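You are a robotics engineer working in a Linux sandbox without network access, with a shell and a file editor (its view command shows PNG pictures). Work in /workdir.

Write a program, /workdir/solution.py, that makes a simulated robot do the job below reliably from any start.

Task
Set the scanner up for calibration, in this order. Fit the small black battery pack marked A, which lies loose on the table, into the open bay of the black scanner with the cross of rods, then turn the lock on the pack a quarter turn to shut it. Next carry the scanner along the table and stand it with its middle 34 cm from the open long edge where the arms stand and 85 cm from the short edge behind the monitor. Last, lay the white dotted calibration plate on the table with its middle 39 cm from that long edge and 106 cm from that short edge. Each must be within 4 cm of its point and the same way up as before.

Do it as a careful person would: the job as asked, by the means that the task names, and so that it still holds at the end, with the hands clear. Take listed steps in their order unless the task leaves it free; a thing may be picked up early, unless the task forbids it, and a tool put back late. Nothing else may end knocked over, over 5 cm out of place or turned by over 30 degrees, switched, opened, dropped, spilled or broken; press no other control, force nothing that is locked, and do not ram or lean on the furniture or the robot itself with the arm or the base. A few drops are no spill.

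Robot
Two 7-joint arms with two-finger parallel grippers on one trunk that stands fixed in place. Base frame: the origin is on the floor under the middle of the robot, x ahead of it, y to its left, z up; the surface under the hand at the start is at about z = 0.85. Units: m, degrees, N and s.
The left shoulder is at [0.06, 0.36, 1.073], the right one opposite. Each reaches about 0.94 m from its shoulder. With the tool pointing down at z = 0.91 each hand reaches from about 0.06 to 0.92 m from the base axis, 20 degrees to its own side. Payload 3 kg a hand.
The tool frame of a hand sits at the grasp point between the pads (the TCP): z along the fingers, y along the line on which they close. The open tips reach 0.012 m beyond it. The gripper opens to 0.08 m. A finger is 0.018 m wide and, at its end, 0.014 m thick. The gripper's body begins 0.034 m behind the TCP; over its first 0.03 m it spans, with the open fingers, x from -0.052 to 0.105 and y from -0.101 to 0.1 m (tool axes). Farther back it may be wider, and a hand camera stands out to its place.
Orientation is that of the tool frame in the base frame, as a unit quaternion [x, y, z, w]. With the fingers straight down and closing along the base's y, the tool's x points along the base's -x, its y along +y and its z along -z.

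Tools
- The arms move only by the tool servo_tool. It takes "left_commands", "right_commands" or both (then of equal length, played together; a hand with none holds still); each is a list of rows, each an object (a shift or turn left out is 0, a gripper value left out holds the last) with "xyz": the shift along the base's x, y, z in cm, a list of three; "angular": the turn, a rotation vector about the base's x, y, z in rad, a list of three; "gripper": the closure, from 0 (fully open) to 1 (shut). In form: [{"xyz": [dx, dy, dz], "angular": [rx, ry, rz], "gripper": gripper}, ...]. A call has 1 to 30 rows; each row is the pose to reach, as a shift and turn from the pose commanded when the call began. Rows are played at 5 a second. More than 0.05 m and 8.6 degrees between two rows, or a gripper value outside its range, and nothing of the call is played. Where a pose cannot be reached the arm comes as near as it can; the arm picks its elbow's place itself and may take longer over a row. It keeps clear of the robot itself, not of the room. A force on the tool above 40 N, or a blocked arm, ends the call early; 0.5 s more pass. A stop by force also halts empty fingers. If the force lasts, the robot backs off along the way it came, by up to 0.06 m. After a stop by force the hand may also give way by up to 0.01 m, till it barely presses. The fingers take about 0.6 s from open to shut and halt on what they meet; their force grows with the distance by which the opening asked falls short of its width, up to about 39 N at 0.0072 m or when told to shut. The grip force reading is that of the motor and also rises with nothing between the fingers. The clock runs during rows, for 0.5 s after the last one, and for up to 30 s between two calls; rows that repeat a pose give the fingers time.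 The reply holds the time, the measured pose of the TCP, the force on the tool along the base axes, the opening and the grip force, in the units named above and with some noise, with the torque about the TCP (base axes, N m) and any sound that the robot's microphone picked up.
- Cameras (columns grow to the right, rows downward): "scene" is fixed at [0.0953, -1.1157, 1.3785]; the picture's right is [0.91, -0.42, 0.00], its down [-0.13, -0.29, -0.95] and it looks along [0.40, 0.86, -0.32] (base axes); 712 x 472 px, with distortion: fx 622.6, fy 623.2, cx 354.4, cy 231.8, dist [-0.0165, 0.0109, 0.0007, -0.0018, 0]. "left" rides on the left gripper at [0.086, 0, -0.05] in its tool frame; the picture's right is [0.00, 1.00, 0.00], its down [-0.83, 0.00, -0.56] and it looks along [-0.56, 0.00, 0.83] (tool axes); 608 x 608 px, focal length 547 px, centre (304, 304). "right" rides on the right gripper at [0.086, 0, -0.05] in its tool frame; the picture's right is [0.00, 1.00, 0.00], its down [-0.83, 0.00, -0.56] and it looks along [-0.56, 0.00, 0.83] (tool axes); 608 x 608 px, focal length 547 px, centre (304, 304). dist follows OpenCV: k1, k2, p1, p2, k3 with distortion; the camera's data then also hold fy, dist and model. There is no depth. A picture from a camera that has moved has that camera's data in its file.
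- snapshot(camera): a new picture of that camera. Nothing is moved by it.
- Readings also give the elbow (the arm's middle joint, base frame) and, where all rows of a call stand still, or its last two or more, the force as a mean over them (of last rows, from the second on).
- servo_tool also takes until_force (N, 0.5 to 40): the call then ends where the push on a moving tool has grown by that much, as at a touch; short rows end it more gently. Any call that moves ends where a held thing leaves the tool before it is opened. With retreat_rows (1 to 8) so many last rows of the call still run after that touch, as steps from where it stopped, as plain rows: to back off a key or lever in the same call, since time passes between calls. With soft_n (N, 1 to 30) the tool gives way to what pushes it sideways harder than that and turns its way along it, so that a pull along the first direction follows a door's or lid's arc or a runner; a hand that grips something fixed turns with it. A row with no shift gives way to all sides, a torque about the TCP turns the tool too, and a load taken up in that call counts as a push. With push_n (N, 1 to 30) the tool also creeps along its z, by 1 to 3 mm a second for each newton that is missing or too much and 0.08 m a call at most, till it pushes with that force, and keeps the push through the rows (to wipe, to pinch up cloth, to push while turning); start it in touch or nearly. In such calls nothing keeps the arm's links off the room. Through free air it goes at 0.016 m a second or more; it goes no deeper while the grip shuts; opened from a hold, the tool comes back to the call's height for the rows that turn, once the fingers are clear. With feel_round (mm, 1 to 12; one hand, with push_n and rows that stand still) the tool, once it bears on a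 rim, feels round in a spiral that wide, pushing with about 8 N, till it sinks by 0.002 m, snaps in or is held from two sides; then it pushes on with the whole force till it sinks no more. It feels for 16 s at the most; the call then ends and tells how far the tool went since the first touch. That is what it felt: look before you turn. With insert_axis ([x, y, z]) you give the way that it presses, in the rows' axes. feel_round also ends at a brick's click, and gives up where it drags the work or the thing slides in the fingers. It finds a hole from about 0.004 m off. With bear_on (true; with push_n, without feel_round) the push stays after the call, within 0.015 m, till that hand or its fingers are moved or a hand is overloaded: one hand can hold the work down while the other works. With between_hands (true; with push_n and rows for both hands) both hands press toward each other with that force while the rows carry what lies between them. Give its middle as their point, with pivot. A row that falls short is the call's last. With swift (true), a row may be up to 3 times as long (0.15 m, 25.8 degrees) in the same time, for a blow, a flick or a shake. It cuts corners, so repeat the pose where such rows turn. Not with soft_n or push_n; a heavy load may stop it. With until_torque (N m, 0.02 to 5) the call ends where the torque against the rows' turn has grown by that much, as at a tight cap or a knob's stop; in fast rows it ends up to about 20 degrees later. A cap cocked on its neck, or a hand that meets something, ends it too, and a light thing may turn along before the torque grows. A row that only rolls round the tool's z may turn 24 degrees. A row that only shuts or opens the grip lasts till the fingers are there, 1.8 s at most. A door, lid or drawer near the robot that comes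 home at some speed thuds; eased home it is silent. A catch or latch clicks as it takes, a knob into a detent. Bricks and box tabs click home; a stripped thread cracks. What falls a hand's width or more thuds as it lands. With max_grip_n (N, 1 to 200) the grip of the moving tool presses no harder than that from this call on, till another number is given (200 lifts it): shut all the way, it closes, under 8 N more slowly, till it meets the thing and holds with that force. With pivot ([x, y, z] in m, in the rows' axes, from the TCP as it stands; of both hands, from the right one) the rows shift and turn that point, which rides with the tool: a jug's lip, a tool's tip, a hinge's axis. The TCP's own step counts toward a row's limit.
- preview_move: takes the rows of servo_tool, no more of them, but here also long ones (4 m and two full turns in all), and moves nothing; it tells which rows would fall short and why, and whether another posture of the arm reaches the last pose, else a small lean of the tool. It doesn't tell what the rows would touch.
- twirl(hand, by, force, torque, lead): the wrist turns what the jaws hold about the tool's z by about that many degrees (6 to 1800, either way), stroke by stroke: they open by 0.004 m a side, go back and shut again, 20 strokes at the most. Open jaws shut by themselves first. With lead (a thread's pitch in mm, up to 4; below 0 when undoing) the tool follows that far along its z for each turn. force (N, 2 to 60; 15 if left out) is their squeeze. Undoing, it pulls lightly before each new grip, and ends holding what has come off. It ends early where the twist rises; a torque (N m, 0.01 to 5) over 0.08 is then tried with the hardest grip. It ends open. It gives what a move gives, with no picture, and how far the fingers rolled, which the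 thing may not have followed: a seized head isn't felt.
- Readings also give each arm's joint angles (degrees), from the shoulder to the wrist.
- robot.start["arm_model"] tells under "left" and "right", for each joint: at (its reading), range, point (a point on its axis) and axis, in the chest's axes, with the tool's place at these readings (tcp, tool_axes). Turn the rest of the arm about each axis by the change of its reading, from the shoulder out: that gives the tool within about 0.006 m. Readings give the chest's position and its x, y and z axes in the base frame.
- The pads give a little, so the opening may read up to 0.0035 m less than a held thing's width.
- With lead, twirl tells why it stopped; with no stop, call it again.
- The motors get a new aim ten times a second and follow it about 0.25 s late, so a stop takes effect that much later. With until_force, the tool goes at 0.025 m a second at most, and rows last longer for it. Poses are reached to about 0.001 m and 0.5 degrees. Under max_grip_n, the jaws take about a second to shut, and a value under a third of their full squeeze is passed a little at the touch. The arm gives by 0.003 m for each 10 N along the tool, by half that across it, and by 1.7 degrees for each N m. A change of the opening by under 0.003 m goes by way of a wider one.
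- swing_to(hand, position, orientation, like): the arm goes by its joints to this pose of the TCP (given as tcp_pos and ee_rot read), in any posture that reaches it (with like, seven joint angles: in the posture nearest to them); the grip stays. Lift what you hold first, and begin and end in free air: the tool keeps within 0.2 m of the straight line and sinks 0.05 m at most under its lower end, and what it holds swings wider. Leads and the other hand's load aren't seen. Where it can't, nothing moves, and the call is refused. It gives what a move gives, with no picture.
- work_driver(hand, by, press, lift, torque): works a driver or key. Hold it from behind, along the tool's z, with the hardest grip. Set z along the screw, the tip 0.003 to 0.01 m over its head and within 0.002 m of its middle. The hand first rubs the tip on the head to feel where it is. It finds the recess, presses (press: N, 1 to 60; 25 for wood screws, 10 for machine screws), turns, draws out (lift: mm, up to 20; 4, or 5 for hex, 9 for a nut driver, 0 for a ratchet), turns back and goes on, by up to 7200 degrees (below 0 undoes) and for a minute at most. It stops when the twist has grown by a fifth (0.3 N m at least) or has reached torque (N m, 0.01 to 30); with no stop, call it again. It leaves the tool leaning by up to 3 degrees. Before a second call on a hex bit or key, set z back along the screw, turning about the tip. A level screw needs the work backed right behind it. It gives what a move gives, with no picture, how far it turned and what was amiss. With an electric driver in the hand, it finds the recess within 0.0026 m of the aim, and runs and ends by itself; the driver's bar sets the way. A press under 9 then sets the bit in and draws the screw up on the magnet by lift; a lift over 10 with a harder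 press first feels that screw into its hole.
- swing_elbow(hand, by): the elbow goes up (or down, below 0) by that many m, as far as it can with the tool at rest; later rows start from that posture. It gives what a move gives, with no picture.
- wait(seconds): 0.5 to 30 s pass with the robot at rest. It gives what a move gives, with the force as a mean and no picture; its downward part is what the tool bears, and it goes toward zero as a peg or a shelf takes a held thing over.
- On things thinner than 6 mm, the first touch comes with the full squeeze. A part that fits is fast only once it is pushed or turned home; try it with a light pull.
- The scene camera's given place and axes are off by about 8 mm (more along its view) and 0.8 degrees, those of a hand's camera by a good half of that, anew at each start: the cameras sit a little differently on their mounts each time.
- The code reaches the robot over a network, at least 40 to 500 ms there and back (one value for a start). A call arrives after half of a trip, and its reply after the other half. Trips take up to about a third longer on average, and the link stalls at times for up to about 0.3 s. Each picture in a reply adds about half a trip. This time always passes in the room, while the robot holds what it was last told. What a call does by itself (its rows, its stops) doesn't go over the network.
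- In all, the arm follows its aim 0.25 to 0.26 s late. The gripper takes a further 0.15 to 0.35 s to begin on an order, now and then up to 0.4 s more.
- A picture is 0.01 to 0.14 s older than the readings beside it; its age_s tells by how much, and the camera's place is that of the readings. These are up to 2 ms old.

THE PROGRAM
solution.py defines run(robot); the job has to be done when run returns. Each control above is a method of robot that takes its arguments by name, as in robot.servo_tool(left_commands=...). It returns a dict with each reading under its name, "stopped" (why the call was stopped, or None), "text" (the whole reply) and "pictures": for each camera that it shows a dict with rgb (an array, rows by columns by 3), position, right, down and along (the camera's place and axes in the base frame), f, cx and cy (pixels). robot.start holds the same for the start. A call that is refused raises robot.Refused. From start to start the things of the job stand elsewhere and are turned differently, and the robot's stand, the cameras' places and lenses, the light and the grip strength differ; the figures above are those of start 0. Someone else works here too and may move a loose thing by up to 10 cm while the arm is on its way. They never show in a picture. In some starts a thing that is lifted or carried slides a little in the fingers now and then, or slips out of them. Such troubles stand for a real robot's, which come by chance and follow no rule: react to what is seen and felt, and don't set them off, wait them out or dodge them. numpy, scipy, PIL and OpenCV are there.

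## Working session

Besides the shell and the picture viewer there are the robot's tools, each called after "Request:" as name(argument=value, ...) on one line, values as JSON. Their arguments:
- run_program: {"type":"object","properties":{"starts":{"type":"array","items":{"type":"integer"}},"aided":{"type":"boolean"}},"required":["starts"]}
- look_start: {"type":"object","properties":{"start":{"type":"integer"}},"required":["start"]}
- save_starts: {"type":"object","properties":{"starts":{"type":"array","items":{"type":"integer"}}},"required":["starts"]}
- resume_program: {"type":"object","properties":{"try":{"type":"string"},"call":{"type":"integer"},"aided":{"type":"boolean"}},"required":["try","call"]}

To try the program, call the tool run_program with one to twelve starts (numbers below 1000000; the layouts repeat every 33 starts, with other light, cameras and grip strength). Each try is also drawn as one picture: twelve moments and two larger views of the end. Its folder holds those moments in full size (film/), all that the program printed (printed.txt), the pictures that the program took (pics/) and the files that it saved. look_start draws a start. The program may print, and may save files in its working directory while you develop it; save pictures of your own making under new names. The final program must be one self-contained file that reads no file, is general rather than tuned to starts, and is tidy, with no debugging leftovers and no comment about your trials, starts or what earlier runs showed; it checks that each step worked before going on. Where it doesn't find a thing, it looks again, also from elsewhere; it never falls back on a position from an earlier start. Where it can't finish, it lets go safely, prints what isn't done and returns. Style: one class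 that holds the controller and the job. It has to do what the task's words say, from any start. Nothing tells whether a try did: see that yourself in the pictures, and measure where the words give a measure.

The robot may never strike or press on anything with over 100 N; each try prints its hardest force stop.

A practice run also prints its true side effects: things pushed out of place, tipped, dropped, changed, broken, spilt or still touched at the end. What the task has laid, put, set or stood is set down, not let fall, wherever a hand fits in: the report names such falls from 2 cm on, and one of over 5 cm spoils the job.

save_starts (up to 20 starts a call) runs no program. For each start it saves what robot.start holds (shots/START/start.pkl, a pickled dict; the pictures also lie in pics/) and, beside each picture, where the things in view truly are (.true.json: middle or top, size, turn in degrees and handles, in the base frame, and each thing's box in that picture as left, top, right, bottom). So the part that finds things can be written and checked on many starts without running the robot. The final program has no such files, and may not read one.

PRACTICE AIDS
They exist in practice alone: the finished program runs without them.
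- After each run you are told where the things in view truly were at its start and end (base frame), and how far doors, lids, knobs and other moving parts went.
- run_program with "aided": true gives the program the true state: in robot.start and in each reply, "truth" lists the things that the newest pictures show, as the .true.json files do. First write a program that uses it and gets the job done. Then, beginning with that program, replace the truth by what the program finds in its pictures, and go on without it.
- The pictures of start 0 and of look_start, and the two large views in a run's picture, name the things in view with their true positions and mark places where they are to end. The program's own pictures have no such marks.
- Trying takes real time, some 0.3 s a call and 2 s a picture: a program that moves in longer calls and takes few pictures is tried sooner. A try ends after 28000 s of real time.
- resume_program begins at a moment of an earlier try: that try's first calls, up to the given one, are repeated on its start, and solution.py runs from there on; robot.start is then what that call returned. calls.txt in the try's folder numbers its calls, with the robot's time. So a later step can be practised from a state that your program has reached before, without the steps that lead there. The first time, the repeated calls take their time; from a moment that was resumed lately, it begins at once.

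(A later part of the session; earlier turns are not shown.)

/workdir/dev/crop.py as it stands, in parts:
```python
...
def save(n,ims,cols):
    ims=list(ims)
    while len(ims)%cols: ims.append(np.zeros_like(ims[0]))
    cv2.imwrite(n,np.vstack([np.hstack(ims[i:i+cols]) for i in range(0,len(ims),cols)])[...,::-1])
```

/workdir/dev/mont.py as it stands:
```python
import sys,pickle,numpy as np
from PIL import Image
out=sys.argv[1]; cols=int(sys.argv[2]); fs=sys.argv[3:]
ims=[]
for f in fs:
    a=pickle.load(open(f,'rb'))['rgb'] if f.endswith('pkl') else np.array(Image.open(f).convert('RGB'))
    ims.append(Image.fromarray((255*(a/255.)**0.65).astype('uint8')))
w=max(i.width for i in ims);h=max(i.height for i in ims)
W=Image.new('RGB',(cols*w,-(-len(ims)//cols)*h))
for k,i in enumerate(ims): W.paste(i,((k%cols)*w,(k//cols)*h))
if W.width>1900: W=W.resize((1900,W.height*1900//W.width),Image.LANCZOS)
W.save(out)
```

```bash
cd /workdir; grep -v "^    \[" runs/005_start0/printed.txt | sed -e 's/ to \[[^]]*\]//' -e 's/ q \[[^]]*\]//' | cut -c1-210 | head -52; grep -i -o "sound[^']*\|heard[^']*" runs/005_start0/printed.txt; python dev/mont.py pics/a.png 4 runs/005_start0/s0[01236789].pkl
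```

```text
t=2.0 right got [ 0.5492 -0.3501  1.1495] err 0.9mm 0.20deg F [0.4, 0.9, 1.0] T [0.0, 0.0, -0.01] w 0.0801 g 0.0 stop None
t=5.7 left got [0.6007 0.0993 0.9595] err 1.1mm 0.16deg F [0.1, -0.4, -0.5] T [-0.01, -0.03, 0.0] w 0.0803 g 0.1 stop None
t=7.8 left got [0.6002 0.099  0.8728] err 1.6mm 0.16deg F [-0.7, -0.2, 0.1] T [-0.03, -0.01, 0.0] w 0.0803 g 0.1 stop None
t=9.7 left got [0.6002 0.099  0.8733] err 1.2mm 0.16deg F [-0.2, -0.6, 0.0] T [0.0, 0.05, 0.03] w 0.0354 g 39.0 stop None
t=11.4 left got [0.5994 0.0993 1.0693] err 1.2mm 0.16deg F [0.0, 0.0, -1.8] T [0.02, 0.02, 0.01] w 0.0354 g 39.2 stop None
t=13.8 left got [0.6704 0.363  1.0669] err 97.7mm 10.67deg F [0.4, 1.1, -0.5] T [-0.15, 0.04, -0.01] w 0.0 g 30.2 stop stopped in row 9 (left hand): the held thing left the tool; the commanded pose is now the m
t=16.4 left got [0.6954 0.455  1.0023] err 2.7mm 0.47deg F [0.3, 1.2, 0.7] T [0.0, 0.02, 0.01] w 0.0 g 30.3 stop None
t=20.2 left got [0.695  0.4543 0.9746] err 3.2mm 0.47deg F [-1.1, 0.0, 0.4] T [-0.02, -0.01, 0.01] w 0.0 g 30.5 stop None
[{'name': 'laser scanner', 'centre': [0.729, 0.418, 0.939], 'size': [0.174, 0.159, 0.179], 'yaw': 40.0, 'tilt': 0, 'foot_top_z': [0.85, 1.029]}, {'name': 'scanner battery lock', 'centre': [0.634, 0.215, 0.885],
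t=24.4 left got [0.6955 0.4543 0.9683] err 6.5mm 0.43deg F [-4.2, -0.9, 8.7] T [0.03, 0.1, 0.02] w 0.0 g 30.2 stop None
[{'name': 'battery pack', 'centre': [0.632, 0.226, 0.865], 'size': [0.036, 0.05, 0.03], 'yaw': 13.0, 'tilt': 0, 'foot_top_z': [0.85, 0.88]}]
t=33.3 left got [0.6952 0.4548 0.9691] err 1.0mm 0.44deg F [-0.2, 2.9, 2.6] T [-0.24, -0.11, 0.07] w 0.0132 g 0.0 stop None
t=40.2 left got [0.695  0.4577 1.0579] err 8.2mm 0.83deg F [0.2, -0.3, -9.3] T [0.33, 0.3, -0.05] w 0.0132 g 0.0 stop None
[{'name': 'scanner battery lock', 'centre': [0.634, 0.215, 0.885], 'handles': [[0.634, 0.215, 0.887]], 'moves': 'turns', 'axis': [0.0, 0.0, 1.0], 'pivot': [0.634, 0.215, 0.88], 'now': 90.0, 'shut_open': [0.0, 9
t=42.5 left got [0.7031 0.4488 1.0257] err 0.3mm 0.40deg F [-0.5, -0.3, -10.4] T [0.29, 0.32, 0.01] w 0.0123 g 0.0 stop None
t=44.4 left got [0.7038 0.4494 1.0014] err 1.1mm 0.19deg F [0.5, 0.2, -10.6] T [0.3, 0.32, 0.03] w 0.009 g 0.0 stop None
t=46.5 left got [0.704  0.4486 1.0045] err 2.7mm 0.61deg F [-0.7, 0.9, -1.0] T [-0.02, 0.01, 0.03] w 0.0 g 30.6 stop None
t=49.6 left got [0.7038 0.4485 1.0043] err 2.4mm 0.75deg F [0.3, 0.5, 0.5] T [0.01, 0.01, 0.0] w 0.0 g 30.1 stop None
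[{'name': 'laser scanner', 'centre': [0.734, 0.415, 0.939], 'size': [0.174, 0.159, 0.179], 'yaw': 41.0, 'tilt': 0, 'foot_top_z': [0.85, 1.029]}, {'name': 'scanner battery lock', 'centre': [0.634, 0.215, 0.885],
t=52.9 left got [0.7037 0.4488 1.0044] err 2.5mm 0.65deg F [0.4, -0.5, 0.6] T [-0.03, 0.01, -0.03] w 0.0 g 30.2 stop None
[{'name': 'laser scanner', 'centre': [0.734, 0.415, 0.939], 'size': [0.174, 0.159, 0.179], 'yaw': 41.0, 'tilt': 0, 'foot_top_z': [0.85, 1.029]}, {'name': 'scanner battery lock', 'centre': [0.634, 0.215, 0.885],
t=55.7 left got [0.7038 0.4486 1.0043] err 2.4mm 0.67deg F [-0.4, -0.7, -0.2] T [0.02, -0.02, -0.02] w 0.0 g 30.1 stop None
[{'name': 'laser scanner', 'centre': [0.734, 0.415, 0.939], 'size': [0.174, 0.159, 0.179], 'yaw': 41.0, 'tilt': 0, 'foot_top_z': [0.85, 1.029]}, {'name': 'scanner battery lock', 'centre': [0.634, 0.215, 0.885],
t=57.8 left got [0.7037 0.4487 1.0044] err 2.5mm 0.71deg F [0.1, 0.8, -0.1] T [0.01, 0.0, -0.02] w 0.0 g 30.0 stop None
[{'name': 'laser scanner', 'centre': [0.734, 0.415, 0.939], 'size': [0.174, 0.159, 0.179], 'yaw': 41.0, 'tilt': 0, 'foot_top_z': [0.85, 1.029]}, {'name': 'scanner battery lock', 'centre': [0.634, 0.215, 0.885],
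t=59.8 left got [0.7037 0.4487 1.0045] err 2.6mm 0.81deg F [0.4, 0.2, -0.2] T [0.0, 0.0, 0.01] w 0.0 g 29.9 stop None
[{'name': 'laser scanner', 'centre': [0.734, 0.415, 0.939], 'size': [0.174, 0.159, 0.179], 'yaw': 41.0, 'tilt': 0, 'foot_top_z': [0.85, 1.029]}, {'name': 'scanner battery lock', 'centre': [0.634, 0.215, 0.885],
t=61.5 left got [0.7037 0.4487 1.0046] err 2.7mm 0.81deg F [1.0, 0.6, -0.2] T [0.02, 0.01, 0.03] w 0.0202 g 0.0 stop None
t=63.0 left got [0.7034 0.4486 1.0696] err 3.6mm 0.66deg F [-0.4, -0.1, 0.0] T [0.0, 0.0, -0.03] w 0.0202 g 0.1 stop None
t=66.9 left got [0.6972 0.4569 1.0686] err 2.9mm 0.84deg F [-0.4, -0.2, 0.3] T [0.0, 0.0, 0.02] w 0.0202 g 0.0 stop None
t=68.6 left got [0.7335 0.413  1.057 ] err 2.1mm 0.71deg F [-1.0, 0.3, -0.1] T [-0.02, 0.01, 0.04] w 0.056 g 0.1 stop None
t=74.1 left got [0.7344 0.4132 0.9477] err 3.1mm 0.71deg F [0.0, -0.1, -0.1] T [-0.02, -0.03, 0.01] w 0.056 g 0.0 stop None
t=76.3 left got [0.7348 0.4137 0.9479] err 3.5mm 0.74deg F [2.0, 1.6, 1.0] T [-0.04, -0.01, -0.04] w 0.035 g 39.0 stop None
[1.3, 1.6, -0.2] [-0.03, -0.03, -0.04]
t=81.5 left got [0.7334 0.413  0.9717] err 1.8mm 0.74deg F [0.4, -0.3, -10.2] T [-0.01, -0.04, 0.0] w 0.035 g 38.5 stop None
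[{'name': 'laser scanner', 'centre': [0.732, 0.414, 0.963], 'size': [0.174, 0.159, 0.179], 'yaw': 41.0, 'tilt': 0, 'foot_top_z': [0.874, 1.053]}]
time: 84.7
left_tcp_pos: [0.7334, 0.413, 0.9717]
left_ee_rot: [0.421, 0.902, -0.039, 0.085]
left_force: [-0.3, -0.1, -10.7]
left_mean force: [-0.02, -0.04, -9.75]
left_ft_torque: [-0.03, 0.01, 0.04]
left_width: 0.035
left_grip_force: 39.0
left_joint angles: [-11.7, 24.8, 6.2, 101.2, 8.3, 48.4, -61.5]
left_elbow: [0.2644, 0.395, 1.3232]
right_tcp_pos: [0.5492, -0.3491, 1.1496]
right_ee_rot: [0.0, 1.0, 0.0, 0.0]
right_force: [0.7, -0.5, 0.8]
right_mean force: [-0.01, 0.12, 0.15]
right_ft_torque: [0.02, -0.01, 0.03]
right_width: 0.0801
```

View /workdir/pics/a.png

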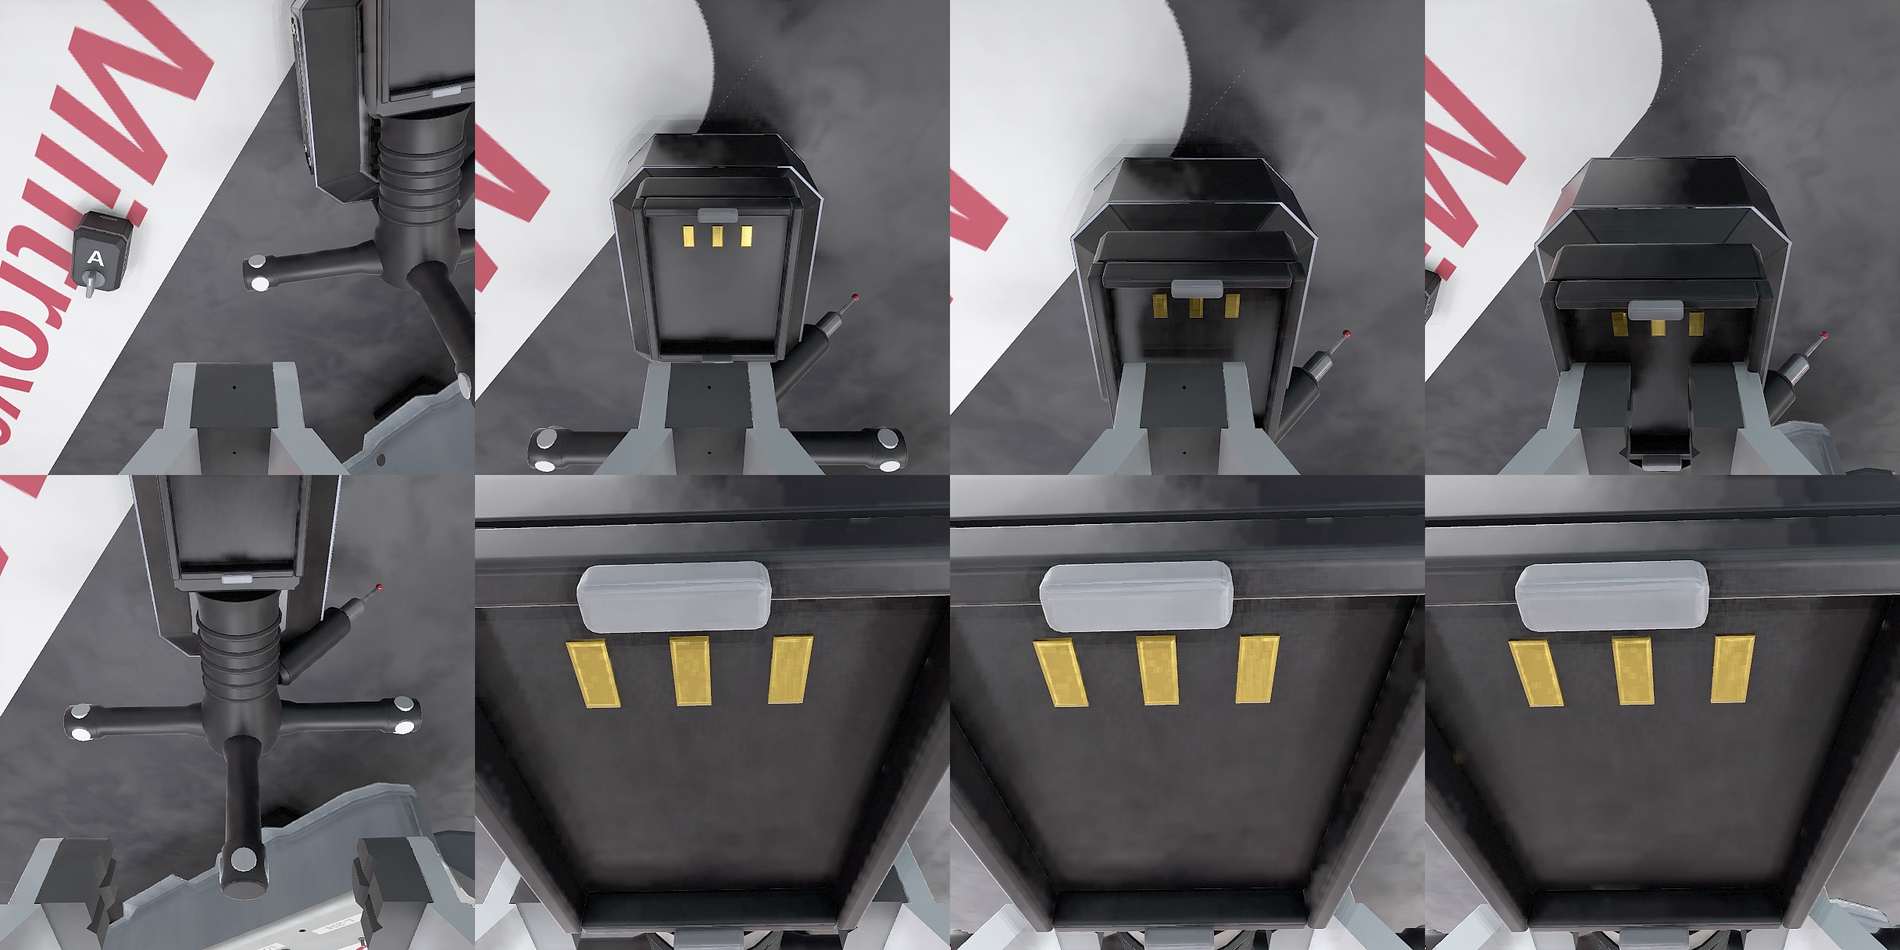

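```bash
cd /workdir; grep -v "^    \[\|^\[{" runs/005_start0/printed.txt | grep "^t=" | sed -e 's/ q \[[^]]*\]//' | cut -c1-330 | tail -15 | head -10; grep -v "^t=\|^\[{" runs/005_start0/printed.txt | grep "^    " | cut -c1-420 | sed -e "s/\] \['stopped'.*//" | sed -n '1,3p;9,10p'
```

```text
t=90.2 left to [ 0.7352 -0.023   0.97  ] got [ 0.7369 -0.0227  0.9719] err 2.6mm 0.94deg F [0.0, 0.3, -9.6] T [0.01, 0.01, -0.01] w 0.035 g 39.4 stop None
t=93.6 left to [ 0.7352 -0.023   0.94  ] got [ 0.7359 -0.023   0.9481] err 8.1mm 1.05deg F [0.7, -0.5, -8.0] T [-0.06, -0.06, 0.0] w 0.0356 g 38.9 stop stopped in row 11 (left hand): the force on the tool changed by as much as was asked; the commanded pose now lies on the row's line, as far along as the tool got
t=95.3 left to [ 0.7359 -0.023   0.9481] got [ 0.736  -0.023   0.9481] err 0.1mm 0.11deg F [-0.3, -0.6, 0.3] T [-0.01, -0.01, -0.01] w 0.0565 g 0.1 stop None
t=98.6 left to [ 0.7352 -0.023   1.075 ] got [ 0.735  -0.0229  1.0745] err 0.5mm 0.26deg F [-0.2, -1.3, -0.3] T [0.0, -0.02, -0.01] w 0.0565 g 0.1 stop None
t=101.3 right to [ 0.638 -0.346  0.906] got [ 0.6367 -0.3454  0.9057] err 1.5mm 0.00deg F [-0.3, -0.3, 0.5] T [0.02, 0.0, -0.03] w 0.0397 g 0.1 stop None
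t=104.1 right to [ 0.638 -0.346  0.866] got [ 0.6365 -0.3457  0.878 ] err 12.1mm 0.00deg F [0.6, -0.6, 0.6] T [0.01, -0.01, 0.0] w 0.0397 g 0.1 stop stopped in row 10 (right hand): the force on the tool changed by as much as was asked; the commanded pose now lies on the row's line, as far along as the tool got
t=106.9 right to [ 0.6365 -0.3457  0.878 ] got [ 0.6365 -0.3456  0.878 ] err 0.1mm 0.00deg F [-1.9, -0.8, 4.1] T [0.0, 0.02, 0.02] w 0.0397 g 0.1 stop None
t=109.6 right to [ 0.6615 -0.3456  0.878 ] got [ 0.6604 -0.3458  0.8782] err 1.1mm 0.00deg F [-0.4, 0.0, 1.0] T [0.01, 0.01, -0.01] w 0.0397 g 0.0 stop stopped in row 9 (right hand): the force on the tool passed its limit at 40 N (the readings are from after the stop); the commanded pose is now the measured one
t=112.3 right to [ 0.6604 -0.3458  0.8782] got [ 0.6605 -0.3458  0.8782] err 0.1mm 0.00deg F [-2.4, -1.0, 8.1] T [-0.03, 0.08, 0.03] w 0.0397 g 0.1 stop None
t=114.1 right to [ 0.6855 -0.3458  0.8782] got [ 0.6718 -0.3457  0.8781] err 13.7mm 0.00deg F [-0.2, 0.6, 0.0] T [-0.02, 0.01, 0.01] w 0.0397 g 0.0 stop stopped in row 6 (right hand): the force on the tool passed its limit at 40 N (the readings are from after the stop); the commanded pose is now the measured one
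    ["left joints allow a turn about the tool's z of: [160.0, -210.0]"
    ["left joints allow a turn about the tool's z of: [160.0, -210.0]"
    ["left joints allow a turn about the tool's z of: [160.0, -210.0]"
    ["left joints allow a turn about the tool's z of: [230.0, -130.0]", "stopped in row 11 (left hand): the force on the tool changed by as much as was asked; the commanded pose now lies on the row's line, as far along as the tool got"
    ["right joints allow a turn about the tool's z of: [150.0, -240.0]", 'stops so far: 1, the hardest at 40 N', 'stopped in row 9 (right hand): the force on the tool passed its limit at 40 N (the readings are from after the stop); the commanded pose is now the measured one'
```

```bash
cd /workdir; python dev/mont.py pics/a.png 4 shots/{27,25,23,15}/pics/000_scene.png shots/{27,25,23,15}/pics/000_right.png
cat > dev/map.py <<'E'
import pickle,json,numpy as np,cv2,os
def truth(s):
    T={}
    for c in ['scene','left','right']:
        for t in json.load(open(f'shots/{s}/pics/000_{c}.true.json'))['things']: T[t['name']]=t
    return T
def proj(p,X):
    c=(X-p['position'])@np.c_[p['right'],p['down'],p['along']]
    x=c[...,0]/c[...,2];y=c[...,1]/c[...,2]
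    if 'dist' in p:
        k1,k2,p1,p2,k3=p['dist'];r=x*x+y*y;g=1+k1*r+k2*r*r
        x,y=x*g+2*p1*x*y+p2*(r+2*x*x),y*g+p1*(r+2*y*y)+2*p2*x*y
        x=np.where(r>1.3,9,x)
    return np.where(c[...,2:]>0,np.stack([p['f']*x+p['cx']-.5,p.get('fy',p['f'])*y+p['cy']-.5],-1),-99)
if __name__=='__main__':
    a=np.arange(-.05,.75,.001); b=np.arange(-.05,1.7,.001); L=[]
    for s in sorted(int(x) for x in os.listdir('shots')):
        T=truth(s); t=T['scanning table middle']['top']; x0=t[0]-.385; y0=t[1]+.9
        if 'pressed steel rail' in T: print(T['pressed steel rail'],x0,y0)
        d=pickle.load(open(f'shots/{s}/start.pkl','rb'))
        X=np.stack(np.broadcast_arrays(x0+a[::-1,None],y0-b[None],0.85),-1)
        p=d['pictures']['scene']; q=proj(p,X).astype('float32')
        L.append(cv2.remap(np.maximum(p['rgb'],1),q[...,0],q[...,1],cv2.INTER_LINEAR))
    L=np.sort(np.array(L),0); n=(L>0).sum(0); o=np.take_along_axis(L,(len(L)-1-n//2)[None],0)[0]
    o=(255*(o/255.)**.6).astype('uint8')
    for v in range(0,171,10):
        cv2.line(o,(50+v*10,0),(50+v*10,800),(0,200,200)); cv2.putText(o,str(v),(52+v*10,12),0,.4,(255,255,0))
        cv2.line(o,(0,749-v*10),(1750,749-v*10),(0,200,200)); cv2.putText(o,str(v),(2,747-v*10),0,.4,(255,255,0))
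    for s in range(33):
        T=truth(s); t=T['scanning table middle']['top']; x0=t[0]-.385; y0=t[1]+.9
        for n in('laser scanner','calibration plate'):
            c=T[n]['centre']; u=(int(50+(y0-c[1])*1000),int(749-(c[0]-x0)*1000)); cv2.circle(o,u,2,(0,255,0),-1); cv2.putText(o,str(s),u,0,.35,(0,255,0))
    cv2.imwrite('pics/b.png',o[...,::-1])
E
python dev/map.py
```

```text
{'name': 'pressed steel rail', 'centre': [0.92, 0.025, 0.937], 'size': [0.131, 0.703, 0.1], 'yaw': -2.0, 'tilt': 0, 'foot_top_z': [0.886, 0.987], 'box': [57, 397, 608, 575]} 0.33999999999999997 0.8300000000000001
```

View /workdir/pics/a.png

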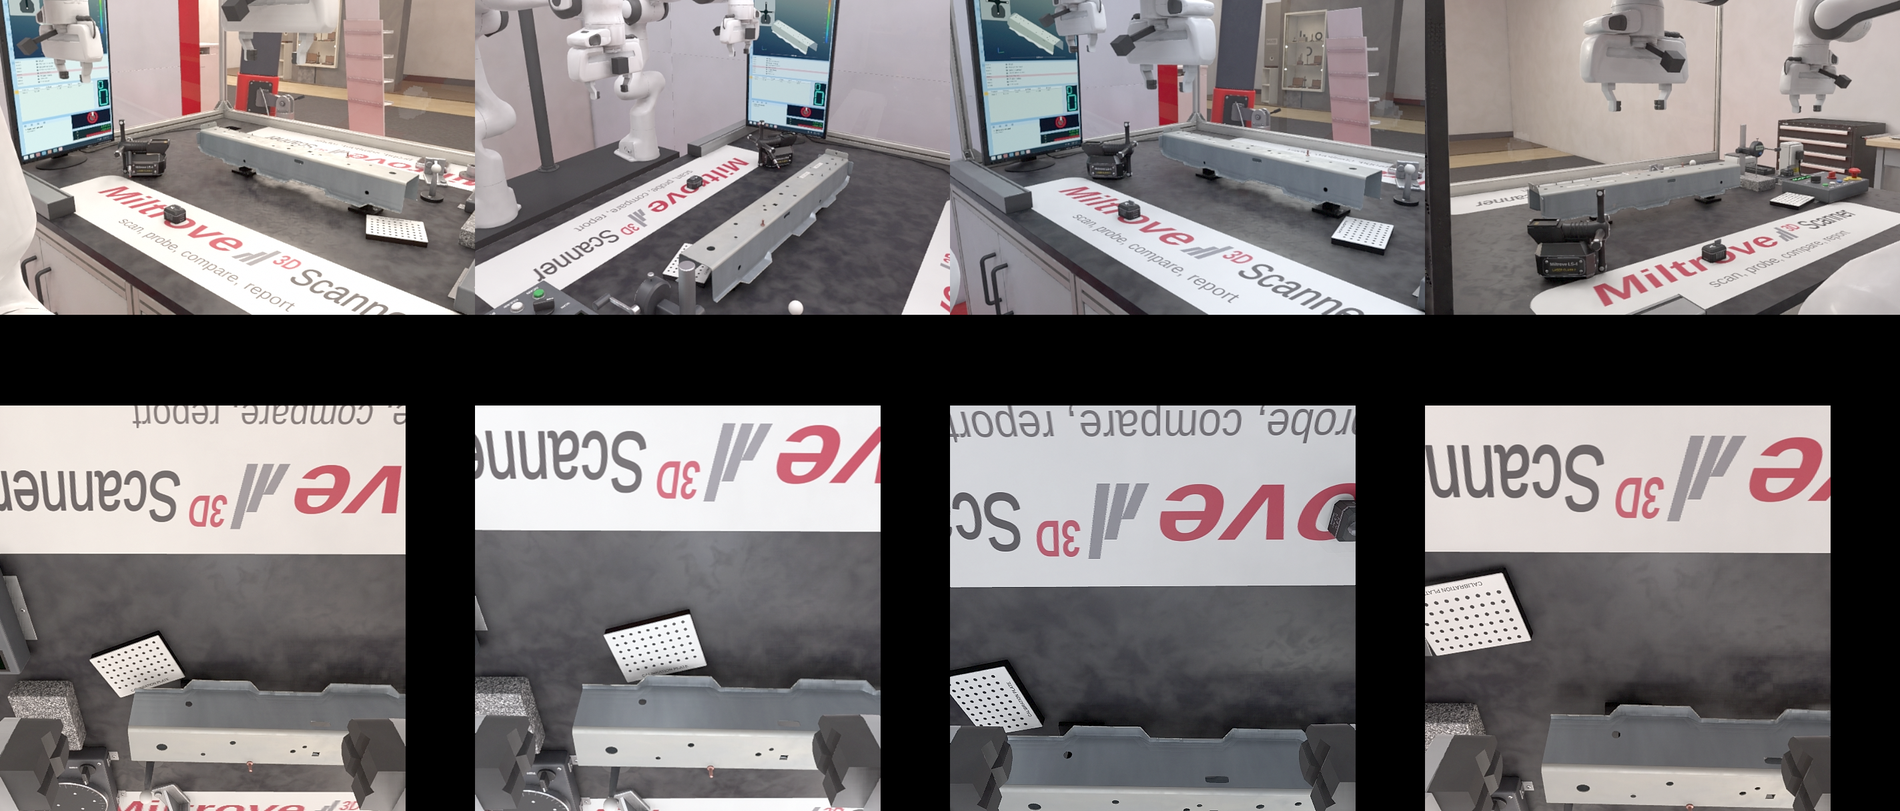

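View /workdir/pics/b.png

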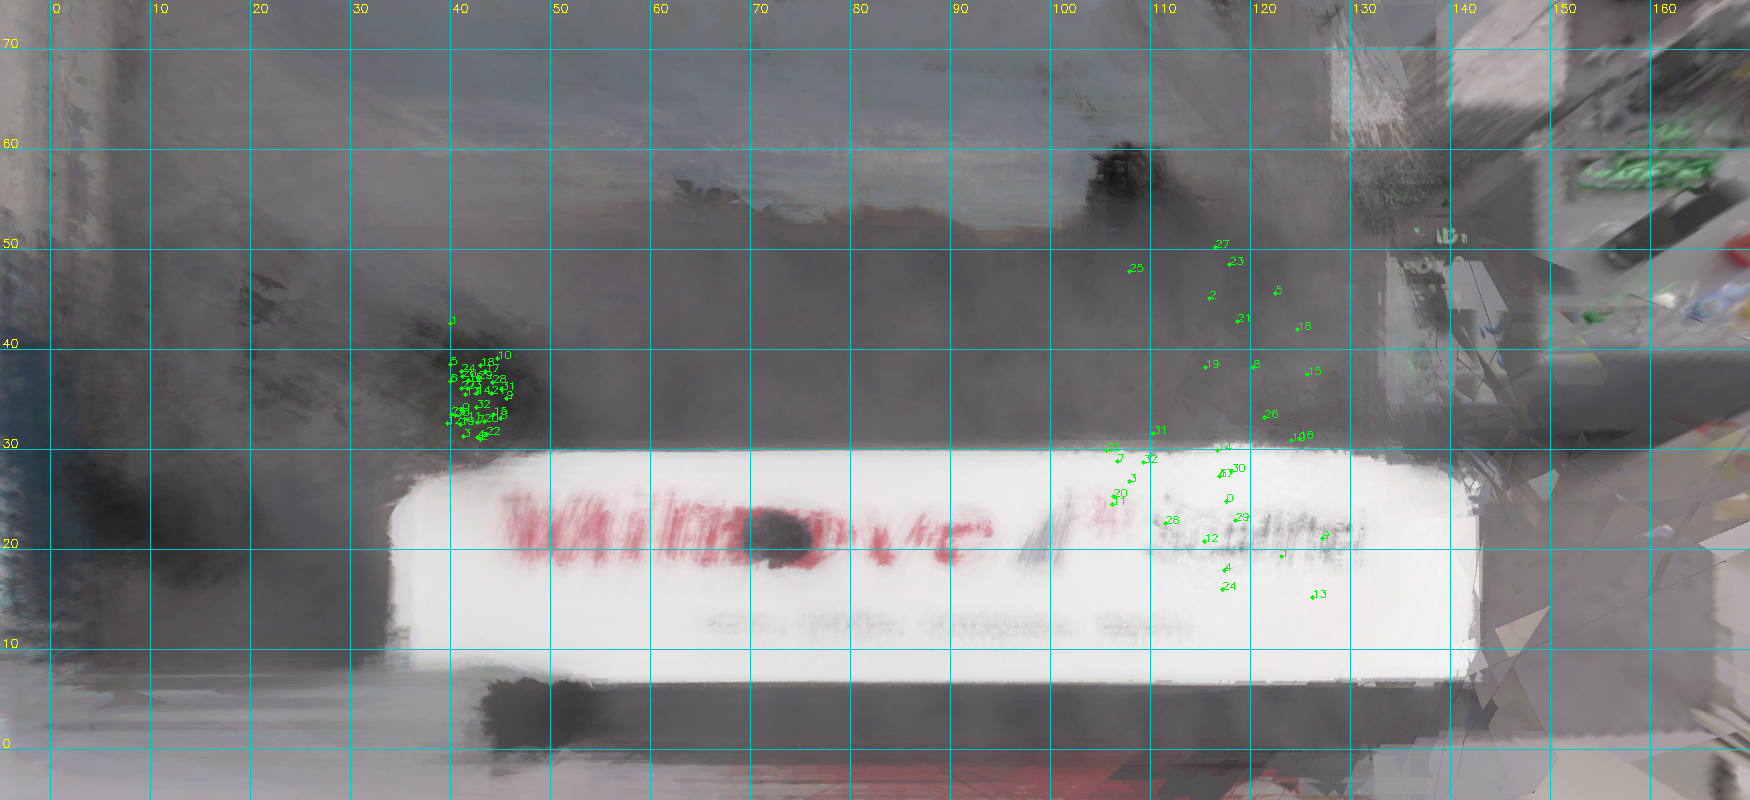

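```bash
cd /workdir; cat > dev/cal0.py <<'E'
import pickle,numpy as np,cv2,sys,itertools
sys.path.insert(0,'dev')
from scipy.optimize import least_squares
from scipy.spatial.transform import Rotation as Rot
from side import proj,ortho
np.set_printoptions(precision=4,suppress=True,linewidth=160)
L=lambda r,i:pickle.load(open(f'runs/{r}_start0/s{i:02d}.pkl','rb'))
P=[L('003',i) for i in(0,1,2,5,6,7)]+[L('004',2),L('004',3)]
def back(p,m,uv,z):
    R=np.c_[p['right'],p['down'],p['along']]; t=p['position']+R@m[:3]; R=R@Rot.from_rotvec(m[3:6]).as_matrix()
    d=np.c_[(uv-303.5)/(p['f']*(1+(m[7] if len(m)>7 else 0))),np.ones(len(uv))]@R.T
    return t+d*((z-t[2])/d[:,2:])
m=np.zeros(8); res=0.0005
X=np.stack(np.broadcast_arrays(np.arange(.42,.72,res)[None],np.arange(-.1,.5,res)[:,None],.85),-1)
for it,rad in enumerate((30,6,3)):
    I=[]
    for p in P:
        q=proj(p,m,X).astype('float32'); I.append((cv2.remap(p['rgb'][...,1],q[...,0],q[...,1],cv2.INTER_LINEAR),(q[...,0]>2)&(q[...,0]<605)&(q[...,1]>2)&(q[...,1]<455)))
    M=[]
    for i,j in itertools.combinations(range(len(P)),2):
        h=20; ok=cv2.erode((I[i][1]&I[j][1]).astype('uint8'),np.ones((2*(h+rad)+3,)*2,'uint8'),borderValue=0)
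        c=cv2.goodFeaturesToTrack(I[i][0],40,0.1,15,mask=ok,blockSize=9)
        if c is None: continue
        A=[];Bq=[]
        for x,y in c[:,0].astype(int):
            t=I[i][0][y-h:y+h+1,x-h:x+h+1]
            if t.std()<20: continue
            s=cv2.matchTemplate(I[j][0][y-h-rad:y+h+rad+1,x-h-rad:x+h+rad+1],t,cv2.TM_CCOEFF_NORMED)
            _,v,_,(a,b)=cv2.minMaxLoc(s)
            if v<.95 or min(a,b)<1 or max(a,b)>=2*rad: continue
            g=np.array([s[b,a+1]-s[b,a-1],s[b+1,a]-s[b-1,a]])/2; xy=(s[b+1,a+1]+s[b-1,a-1]-s[b+1,a-1]-s[b-1,a+1])/4
            H=np.array([[s[b,a+1]+s[b,a-1]-2*v,xy],[xy,s[b+1,a]+s[b-1,a]-2*v]])
            e=np.linalg.eigvalsh(-H)
            if e[0]<.15*e[1]: continue
            d=np.array([a,b])-rad-np.linalg.solve(H,g)
            A.append(X[y,x]);Bq.append(X[y,x]+np.r_[d*res,0])
        if A: M.append((i,j,proj(P[i],m,np.array(A)),proj(P[j],m,np.array(Bq))))
    def r(x,sz=1e-5,sf=1e-5): return np.concatenate([(back(P[i],x,a,.85+x[6])-back(P[j],x,b,.85+x[6]))[:,:2].ravel()/2e-4 for i,j,a,b in M]+[x[:3]/.005,x[3:6]/.01,[x[6]/sz,x[7]/sf]])
    o=least_squares(r,m,loss='soft_l1',x_scale=1e-3); o=least_squares(r,o.x,loss='cauchy',x_scale=1e-3); m=o.x
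    print(m,len(o.fun),np.median(abs(o.fun))*.2)
o=least_squares(r,m,loss='cauchy',x_scale=1e-3,args=(.01,1e-5)); print(o.x,np.median(abs(o.fun))*.2)
o=least_squares(r,m,loss='cauchy',x_scale=1e-3,args=(.01,.02)); print(o.x,np.median(abs(o.fun))*.2)
np.save('dev/m0.npy',m)
E
python dev/cal0.py
```

```text
[ 0.0011  0.0035  0.0002  0.0046 -0.0019  0.0017  0.     -0.    ] 96 0.10946596738212189
[ 0.0009  0.0033  0.0004  0.0042 -0.0012  0.0008  0.     -0.    ] 192 0.1242877174717355
[ 0.0009  0.0034  0.0005  0.0042 -0.0013  0.0007  0.     -0.    ] 206 0.1212668370533937
[ 0.001   0.0034  0.0005  0.0043 -0.0013  0.0007  0.     -0.    ] 0.12154203162753618
[ 0.0009  0.0031  0.0013  0.0031 -0.001  -0.0012 -0.0001 -0.0071] 0.12691427498794094
```

```bash
cd /workdir; cat > dev/marks.py <<'E'
import pickle,numpy as np,cv2,sys
sys.path.insert(0,'dev')
from side import proj
from scipy.spatial.transform import Rotation as Rot
m=np.load('dev/m0.npy')
def ortho(p,m,O,U,V,r,n=600,st=5):
    k=n/2/r; u=(np.arange(n)-n/2)/k
    X=np.array(O)+u[None,:,None]*np.array(U)-u[:,None,None]*np.array(V)
    q=proj(p,m,X).astype('float32')
    o=cv2.remap(p['rgb'],q[...,0],q[...,1],cv2.INTER_CUBIC); o=(255*(o/255.)**.8).astype('uint8'); g=o.copy()
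    for t in range(-100,100,st):
        x=int(round(n/2+t/1000*k)); y=n-x
        cv2.line(g,(x,0),(x,n),(0,255,255)); cv2.line(g,(0,y),(n,y),(0,255,255))
    o=cv2.addWeighted(o,.75,g,.25,0)
    for t in range(-100,100,st):
        x=int(round(n/2+t/1000*k)); y=n-x
        cv2.putText(o,str(t),(x-10,12),0,.4,(255,255,0)); cv2.putText(o,str(t),(0,y+4),0,.4,(255,255,0))
    return o
L=lambda r,i:pickle.load(open(f'runs/{r}_start0/s{i:02d}.pkl','rb'))
Rz=Rot.from_euler('z',40,degrees=True).as_matrix(); S=np.array([.729,.418,.85]); Rp=Rot.from_euler('z',110,degrees=True).as_matrix()
x,y,z=np.eye(3)
ims=[ortho(L('003',6),m,(.6,.1,.88),x,y,.03),ortho(L('003',6),m,(.6,.089,.893),x,y,.015,st=2),ortho(L('004',3),m,(.6,.125,.865),-x,z,.02,st=2),
ortho(L('004',3),m,(.6,.1,.88),x,y,.02,st=2),ortho(L('005',1),m,S+Rz@[0,.0513,.1065],Rz[:,0],Rz[:,1],.035),ortho(L('003',9),m*0,(.638,-.346,.866),Rp[:,0],Rp[:,1],.075,st=10)]
cv2.imwrite('pics/a.png',np.vstack([np.hstack(ims[:3]),np.hstack(ims[3:])])[...,::-1])
def tri(obs):
    A=np.zeros((3,3));b=np.zeros(3)
    for p,uv in obs:
        g=p['rgb'][...,1].astype(float); u=np.round(uv).astype(int); w=g[u[1]-3:u[1]+4,u[0]-3:u[0]+4]; k=np.unravel_index(w.argmax(),w.shape); u=u+np.array(k[::-1])-3
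        _,Lb,st,c=cv2.connectedComponentsWithStats((g>0.72*w.max()).astype('uint8')); uv=c[Lb[u[1],u[0]]]
        R=np.c_[p['right'],p['down'],p['along']]; t=p['position']+R@m[:3]; R=R@Rot.from_rotvec(m[3:6]).as_matrix()
        d=R@np.r_[(uv-303.5)/p['f'],1]; d/=np.linalg.norm(d); Q=np.eye(3)-np.outer(d,d); A+=Q;b+=Q@t
    return np.linalg.solve(A,b)
print('stripe',tri([(L('003',5),(287,330)),(L('003',6),(283,303)),(L('003',7),(301,354))])-[.6,.1,.85])
f=lambda o:np.round(1000*Rz.T@(tri([(L('003',i),u) for i,u in o])-S),1)
print('m-',f([(0,(120,290)),(1,(118,272)),(2,(347,124)),(3,(162,188)),(4,(471,215))]))
print('m+',f([(0,(309,437)),(1,(308,471)),(2,(120,306)),(4,(150,189))]))
print('g1',f([(0,(406,246)),(1,(403,227)),(2,(374,387)),(3,(432,322)),(4,(292,406))]))
print('cf',f([(0,(428,241)),(1,(423,215)),(2,(386,407)),(3,(456,333)),(4,(290,428))]))
print('cn',f([(0,(341,303)),(1,(340,283)),(2,(328,348)),(3,(352,334)),(4,(298,357))]))
E
python dev/marks.py
```

```text
stripe [-0.00016185 -0.00506185  0.04193101]
m- [-80.1 -62.9 100.5]
m+ [ 77.9 -63.5 100.4]
g1 [ -0.2  66.9 105.2]
cf [ -0.4  78.1 114.2]
cn [ -0.7  23.5 114.1]
```

View /workdir/pics/a.png

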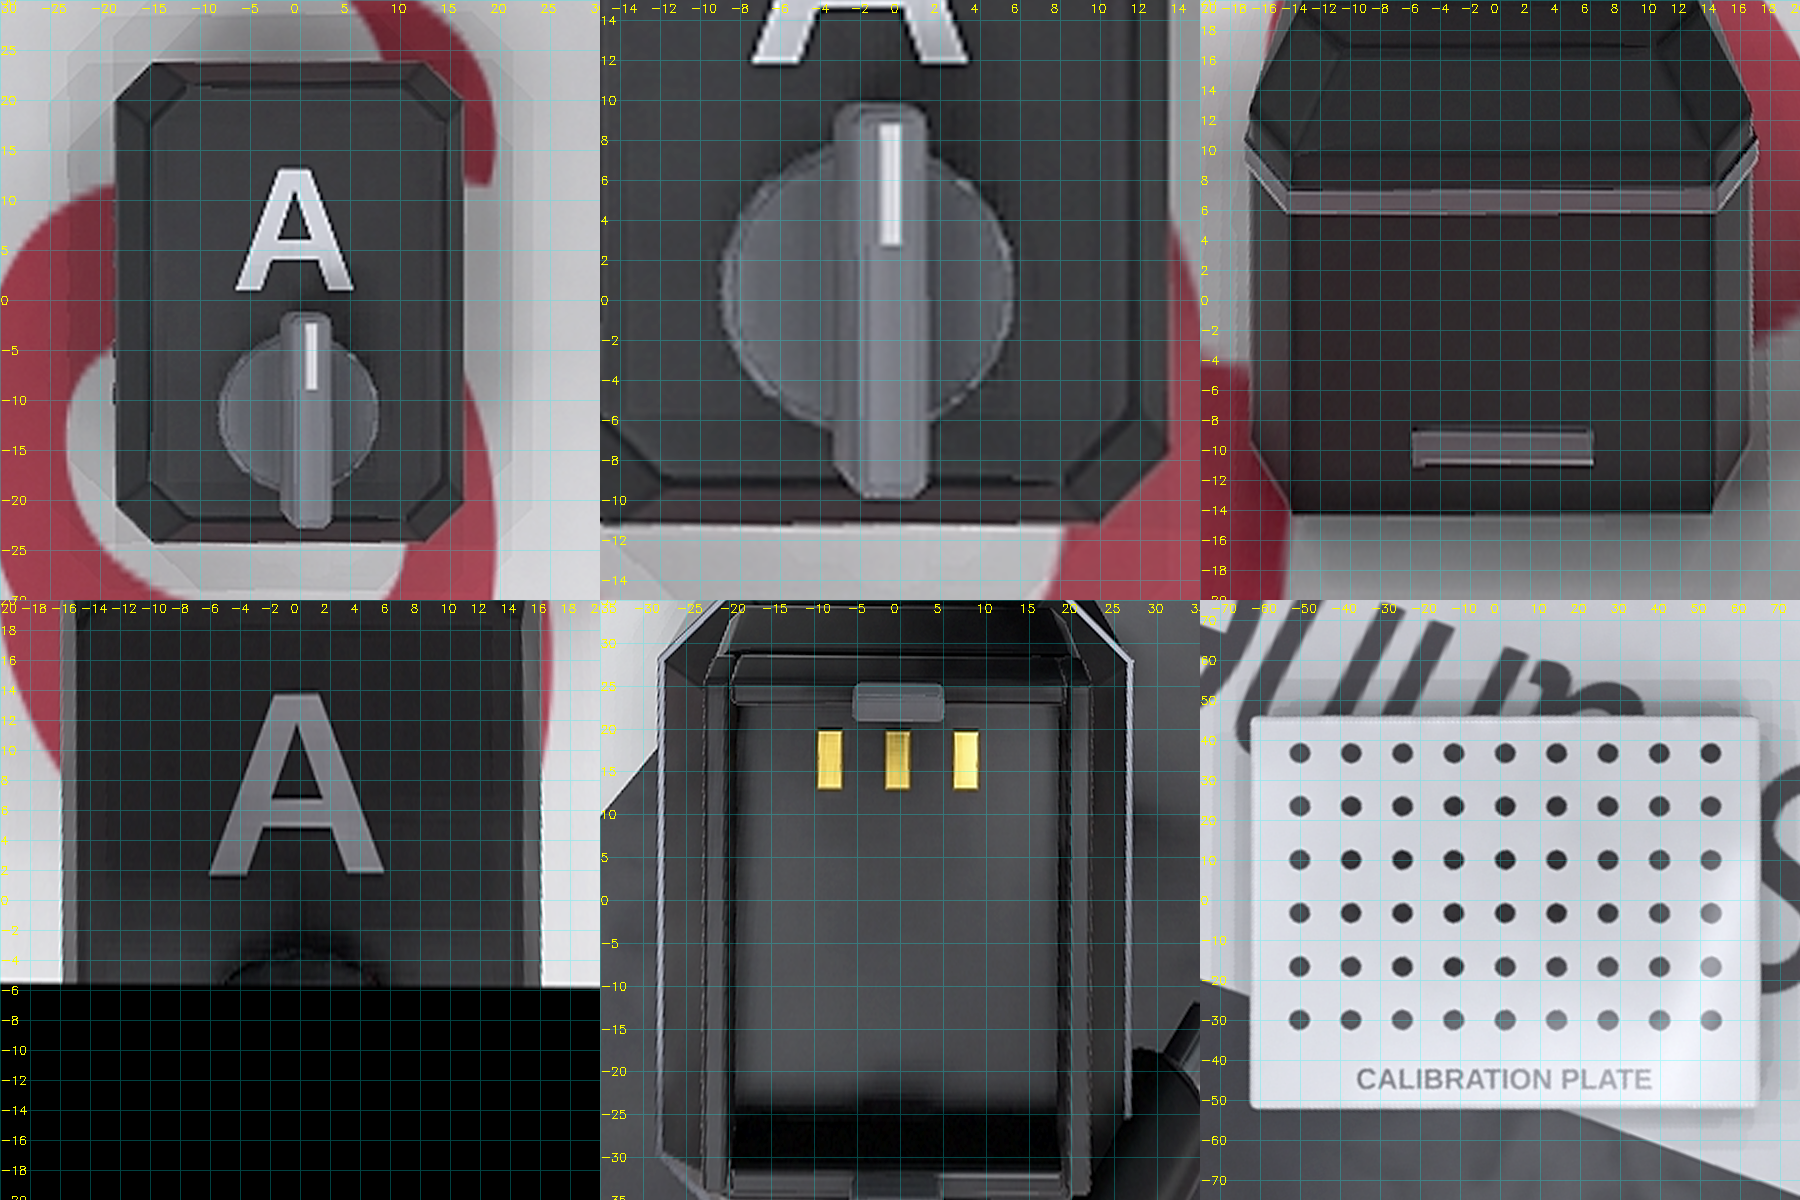

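```bash
cd /workdir; python - <<'E'
import pickle,numpy as np
from scipy.spatial.transform import Rotation as Rot
np.set_printoptions(precision=4,suppress=True,linewidth=170)
A=[]
for s in range(36):
    d=pickle.load(open(f'shots/{s}/start.pkl','rb'))
    for h in('left','right'):
        p=d['pictures'][h]; R=Rot.from_quat(d[h+'_ee_rot']).as_matrix()
        A.append(np.r_[R.T@(p['position']-d[h+'_tcp_pos']),R.T@p['along'],R.T@p['right'],np.array(d['arm_model'][h]['tcp'])+[0,0,1.073]-d[h+'_tcp_pos']])
A=np.array(A); print(A[:6]); print(A.mean(0)); print(A.std(0))
for r,n in(('004',12),('005',11)):
  for i in range(n):
    p=pickle.load(open(f'runs/{r}_start0/s{i:02d}.pkl','rb')); t,R=p['tcp']
    if p['cam']=='left': print(r,i,t,p['position']-t-R@[.086,0,-.05],R.T@p['along'],R.T@p['right'])
E
python dev/mont.py pics/a.png 6 shots/{1,2,3,4,5,6,7,8,9,10,11,12,13,14,15,16,17,18}/pics/000_left.png
```

```text
[[ 0.0864 -0.0007 -0.0499 -0.5619  0.0006  0.8272 -0.0015  1.     -0.0017  0.     -0.0001 -0.0001]
 [ 0.0852  0.0006 -0.0493 -0.5617  0.0006  0.8273 -0.0012  1.     -0.0015 -0.0002  0.     -0.0001]
 [ 0.0848 -0.0002 -0.0481 -0.5628 -0.0025  0.8267 -0.001   1.      0.0023  0.0001  0.     -0.0001]
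 [ 0.0853  0.0008 -0.0496 -0.5628 -0.0026  0.8266 -0.001   1.      0.0025  0.     -0.0003  0.0001]
 [ 0.0859  0.0005 -0.05   -0.562   0.0002  0.8272  0.0016  1.      0.0009  0.      0.0001  0.0001]
 [ 0.0872 -0.0001 -0.0501 -0.562   0.      0.8271  0.0017  1.      0.0011  0.0001  0.0001  0.0001]]
[ 0.086  -0.     -0.0497 -0.5621 -0.0003  0.8271 -0.0002  1.      0.0002  0.     -0.     -0.    ]
[0.0009 0.0006 0.0008 0.0008 0.0009 0.0005 0.0009 0.     0.001  0.0001 0.0001 0.0001]
004 0 [0.575  0.2884 1.0598] [-0.0004 -0.0006 -0.0001] [-0.5626 -0.0013  0.8267] [-0.0014  1.      0.0006]
004 1 [0.6129 0.2682 1.0331] [-0.0008 -0.0008 -0.0002] [-0.5617 -0.0007  0.8273] [-0.0016  1.     -0.    ]
004 2 [0.5998 0.1002 0.9596] [-0.0005 -0.0004  0.0001] [-0.5597 -0.0008  0.8287] [-0.0013  1.      0.    ]
004 3 [0.6002 0.1001 0.8736] [-0.0001 -0.0001  0.0003] [-0.5597 -0.0005  0.8287] [-0.0013  1.     -0.0004]
004 4 [0.6002 0.1002 0.8736] [ 0.     -0.0002  0.0003] [-0.5598 -0.0008  0.8286] [-0.0013  1.      0.0001]
004 5 [0.6005 0.1004 0.9595] [-0.0004 -0.0001  0.0002] [-0.56   -0.0005  0.8285] [-0.0013  1.     -0.0001]
005 0 [0.6704 0.363  1.0669] [-0.0007 -0.0034  0.0005] [-0.5635 -0.0034  0.8262] [-0.0038  1.      0.0015]
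005 1 [0.6954 0.455  1.0023] [-0.0004 -0.0004  0.0001] [-0.5607 -0.0001  0.828 ] [-0.0015  0.9999 -0.0009]
005 2 [0.695  0.4543 0.9746] [-0.0003 -0.0003 -0.0001] [-0.5608 -0.0007  0.8281] [-0.0017  1.     -0.0003]
005 3 [0.695  0.4577 1.0579] [-0.0001 -0.0004 -0.0004] [-0.561  -0.0016  0.8278] [-0.0018  1.      0.0006]
005 4 [0.7038 0.4494 1.0014] [-0.0006 -0.0006 -0.    ] [-0.5611 -0.0004  0.8278] [-0.0005  0.9999  0.0002]
005 5 [0.6972 0.4569 1.0686] [-0.0003 -0.0006  0.    ] [-0.5618 -0.0016  0.8273] [-0.0025  0.9999  0.0002]
005 6 [0.7335 0.413  1.057 ] [-0.0004 -0.0004  0.0002] [-0.5605 -0.0006  0.8282] [-0.002   1.     -0.0006]
005 7 [0.7344 0.4132 0.9477] [-0.0007 -0.0001  0.0002] [-0.5605 -0.0006  0.8281] [-0.002   1.     -0.0006]
005 8 [0.7348 0.4137 0.9479] [-0.0007 -0.0003  0.0002] [-0.5603 -0.0002  0.8282] [-0.0015  1.0001 -0.0008]
005 9 [0.7334 0.413  0.9717] [-0.0002  0.     -0.0001] [-0.56   -0.0009  0.8284] [-0.0011  0.9999  0.0003]
```

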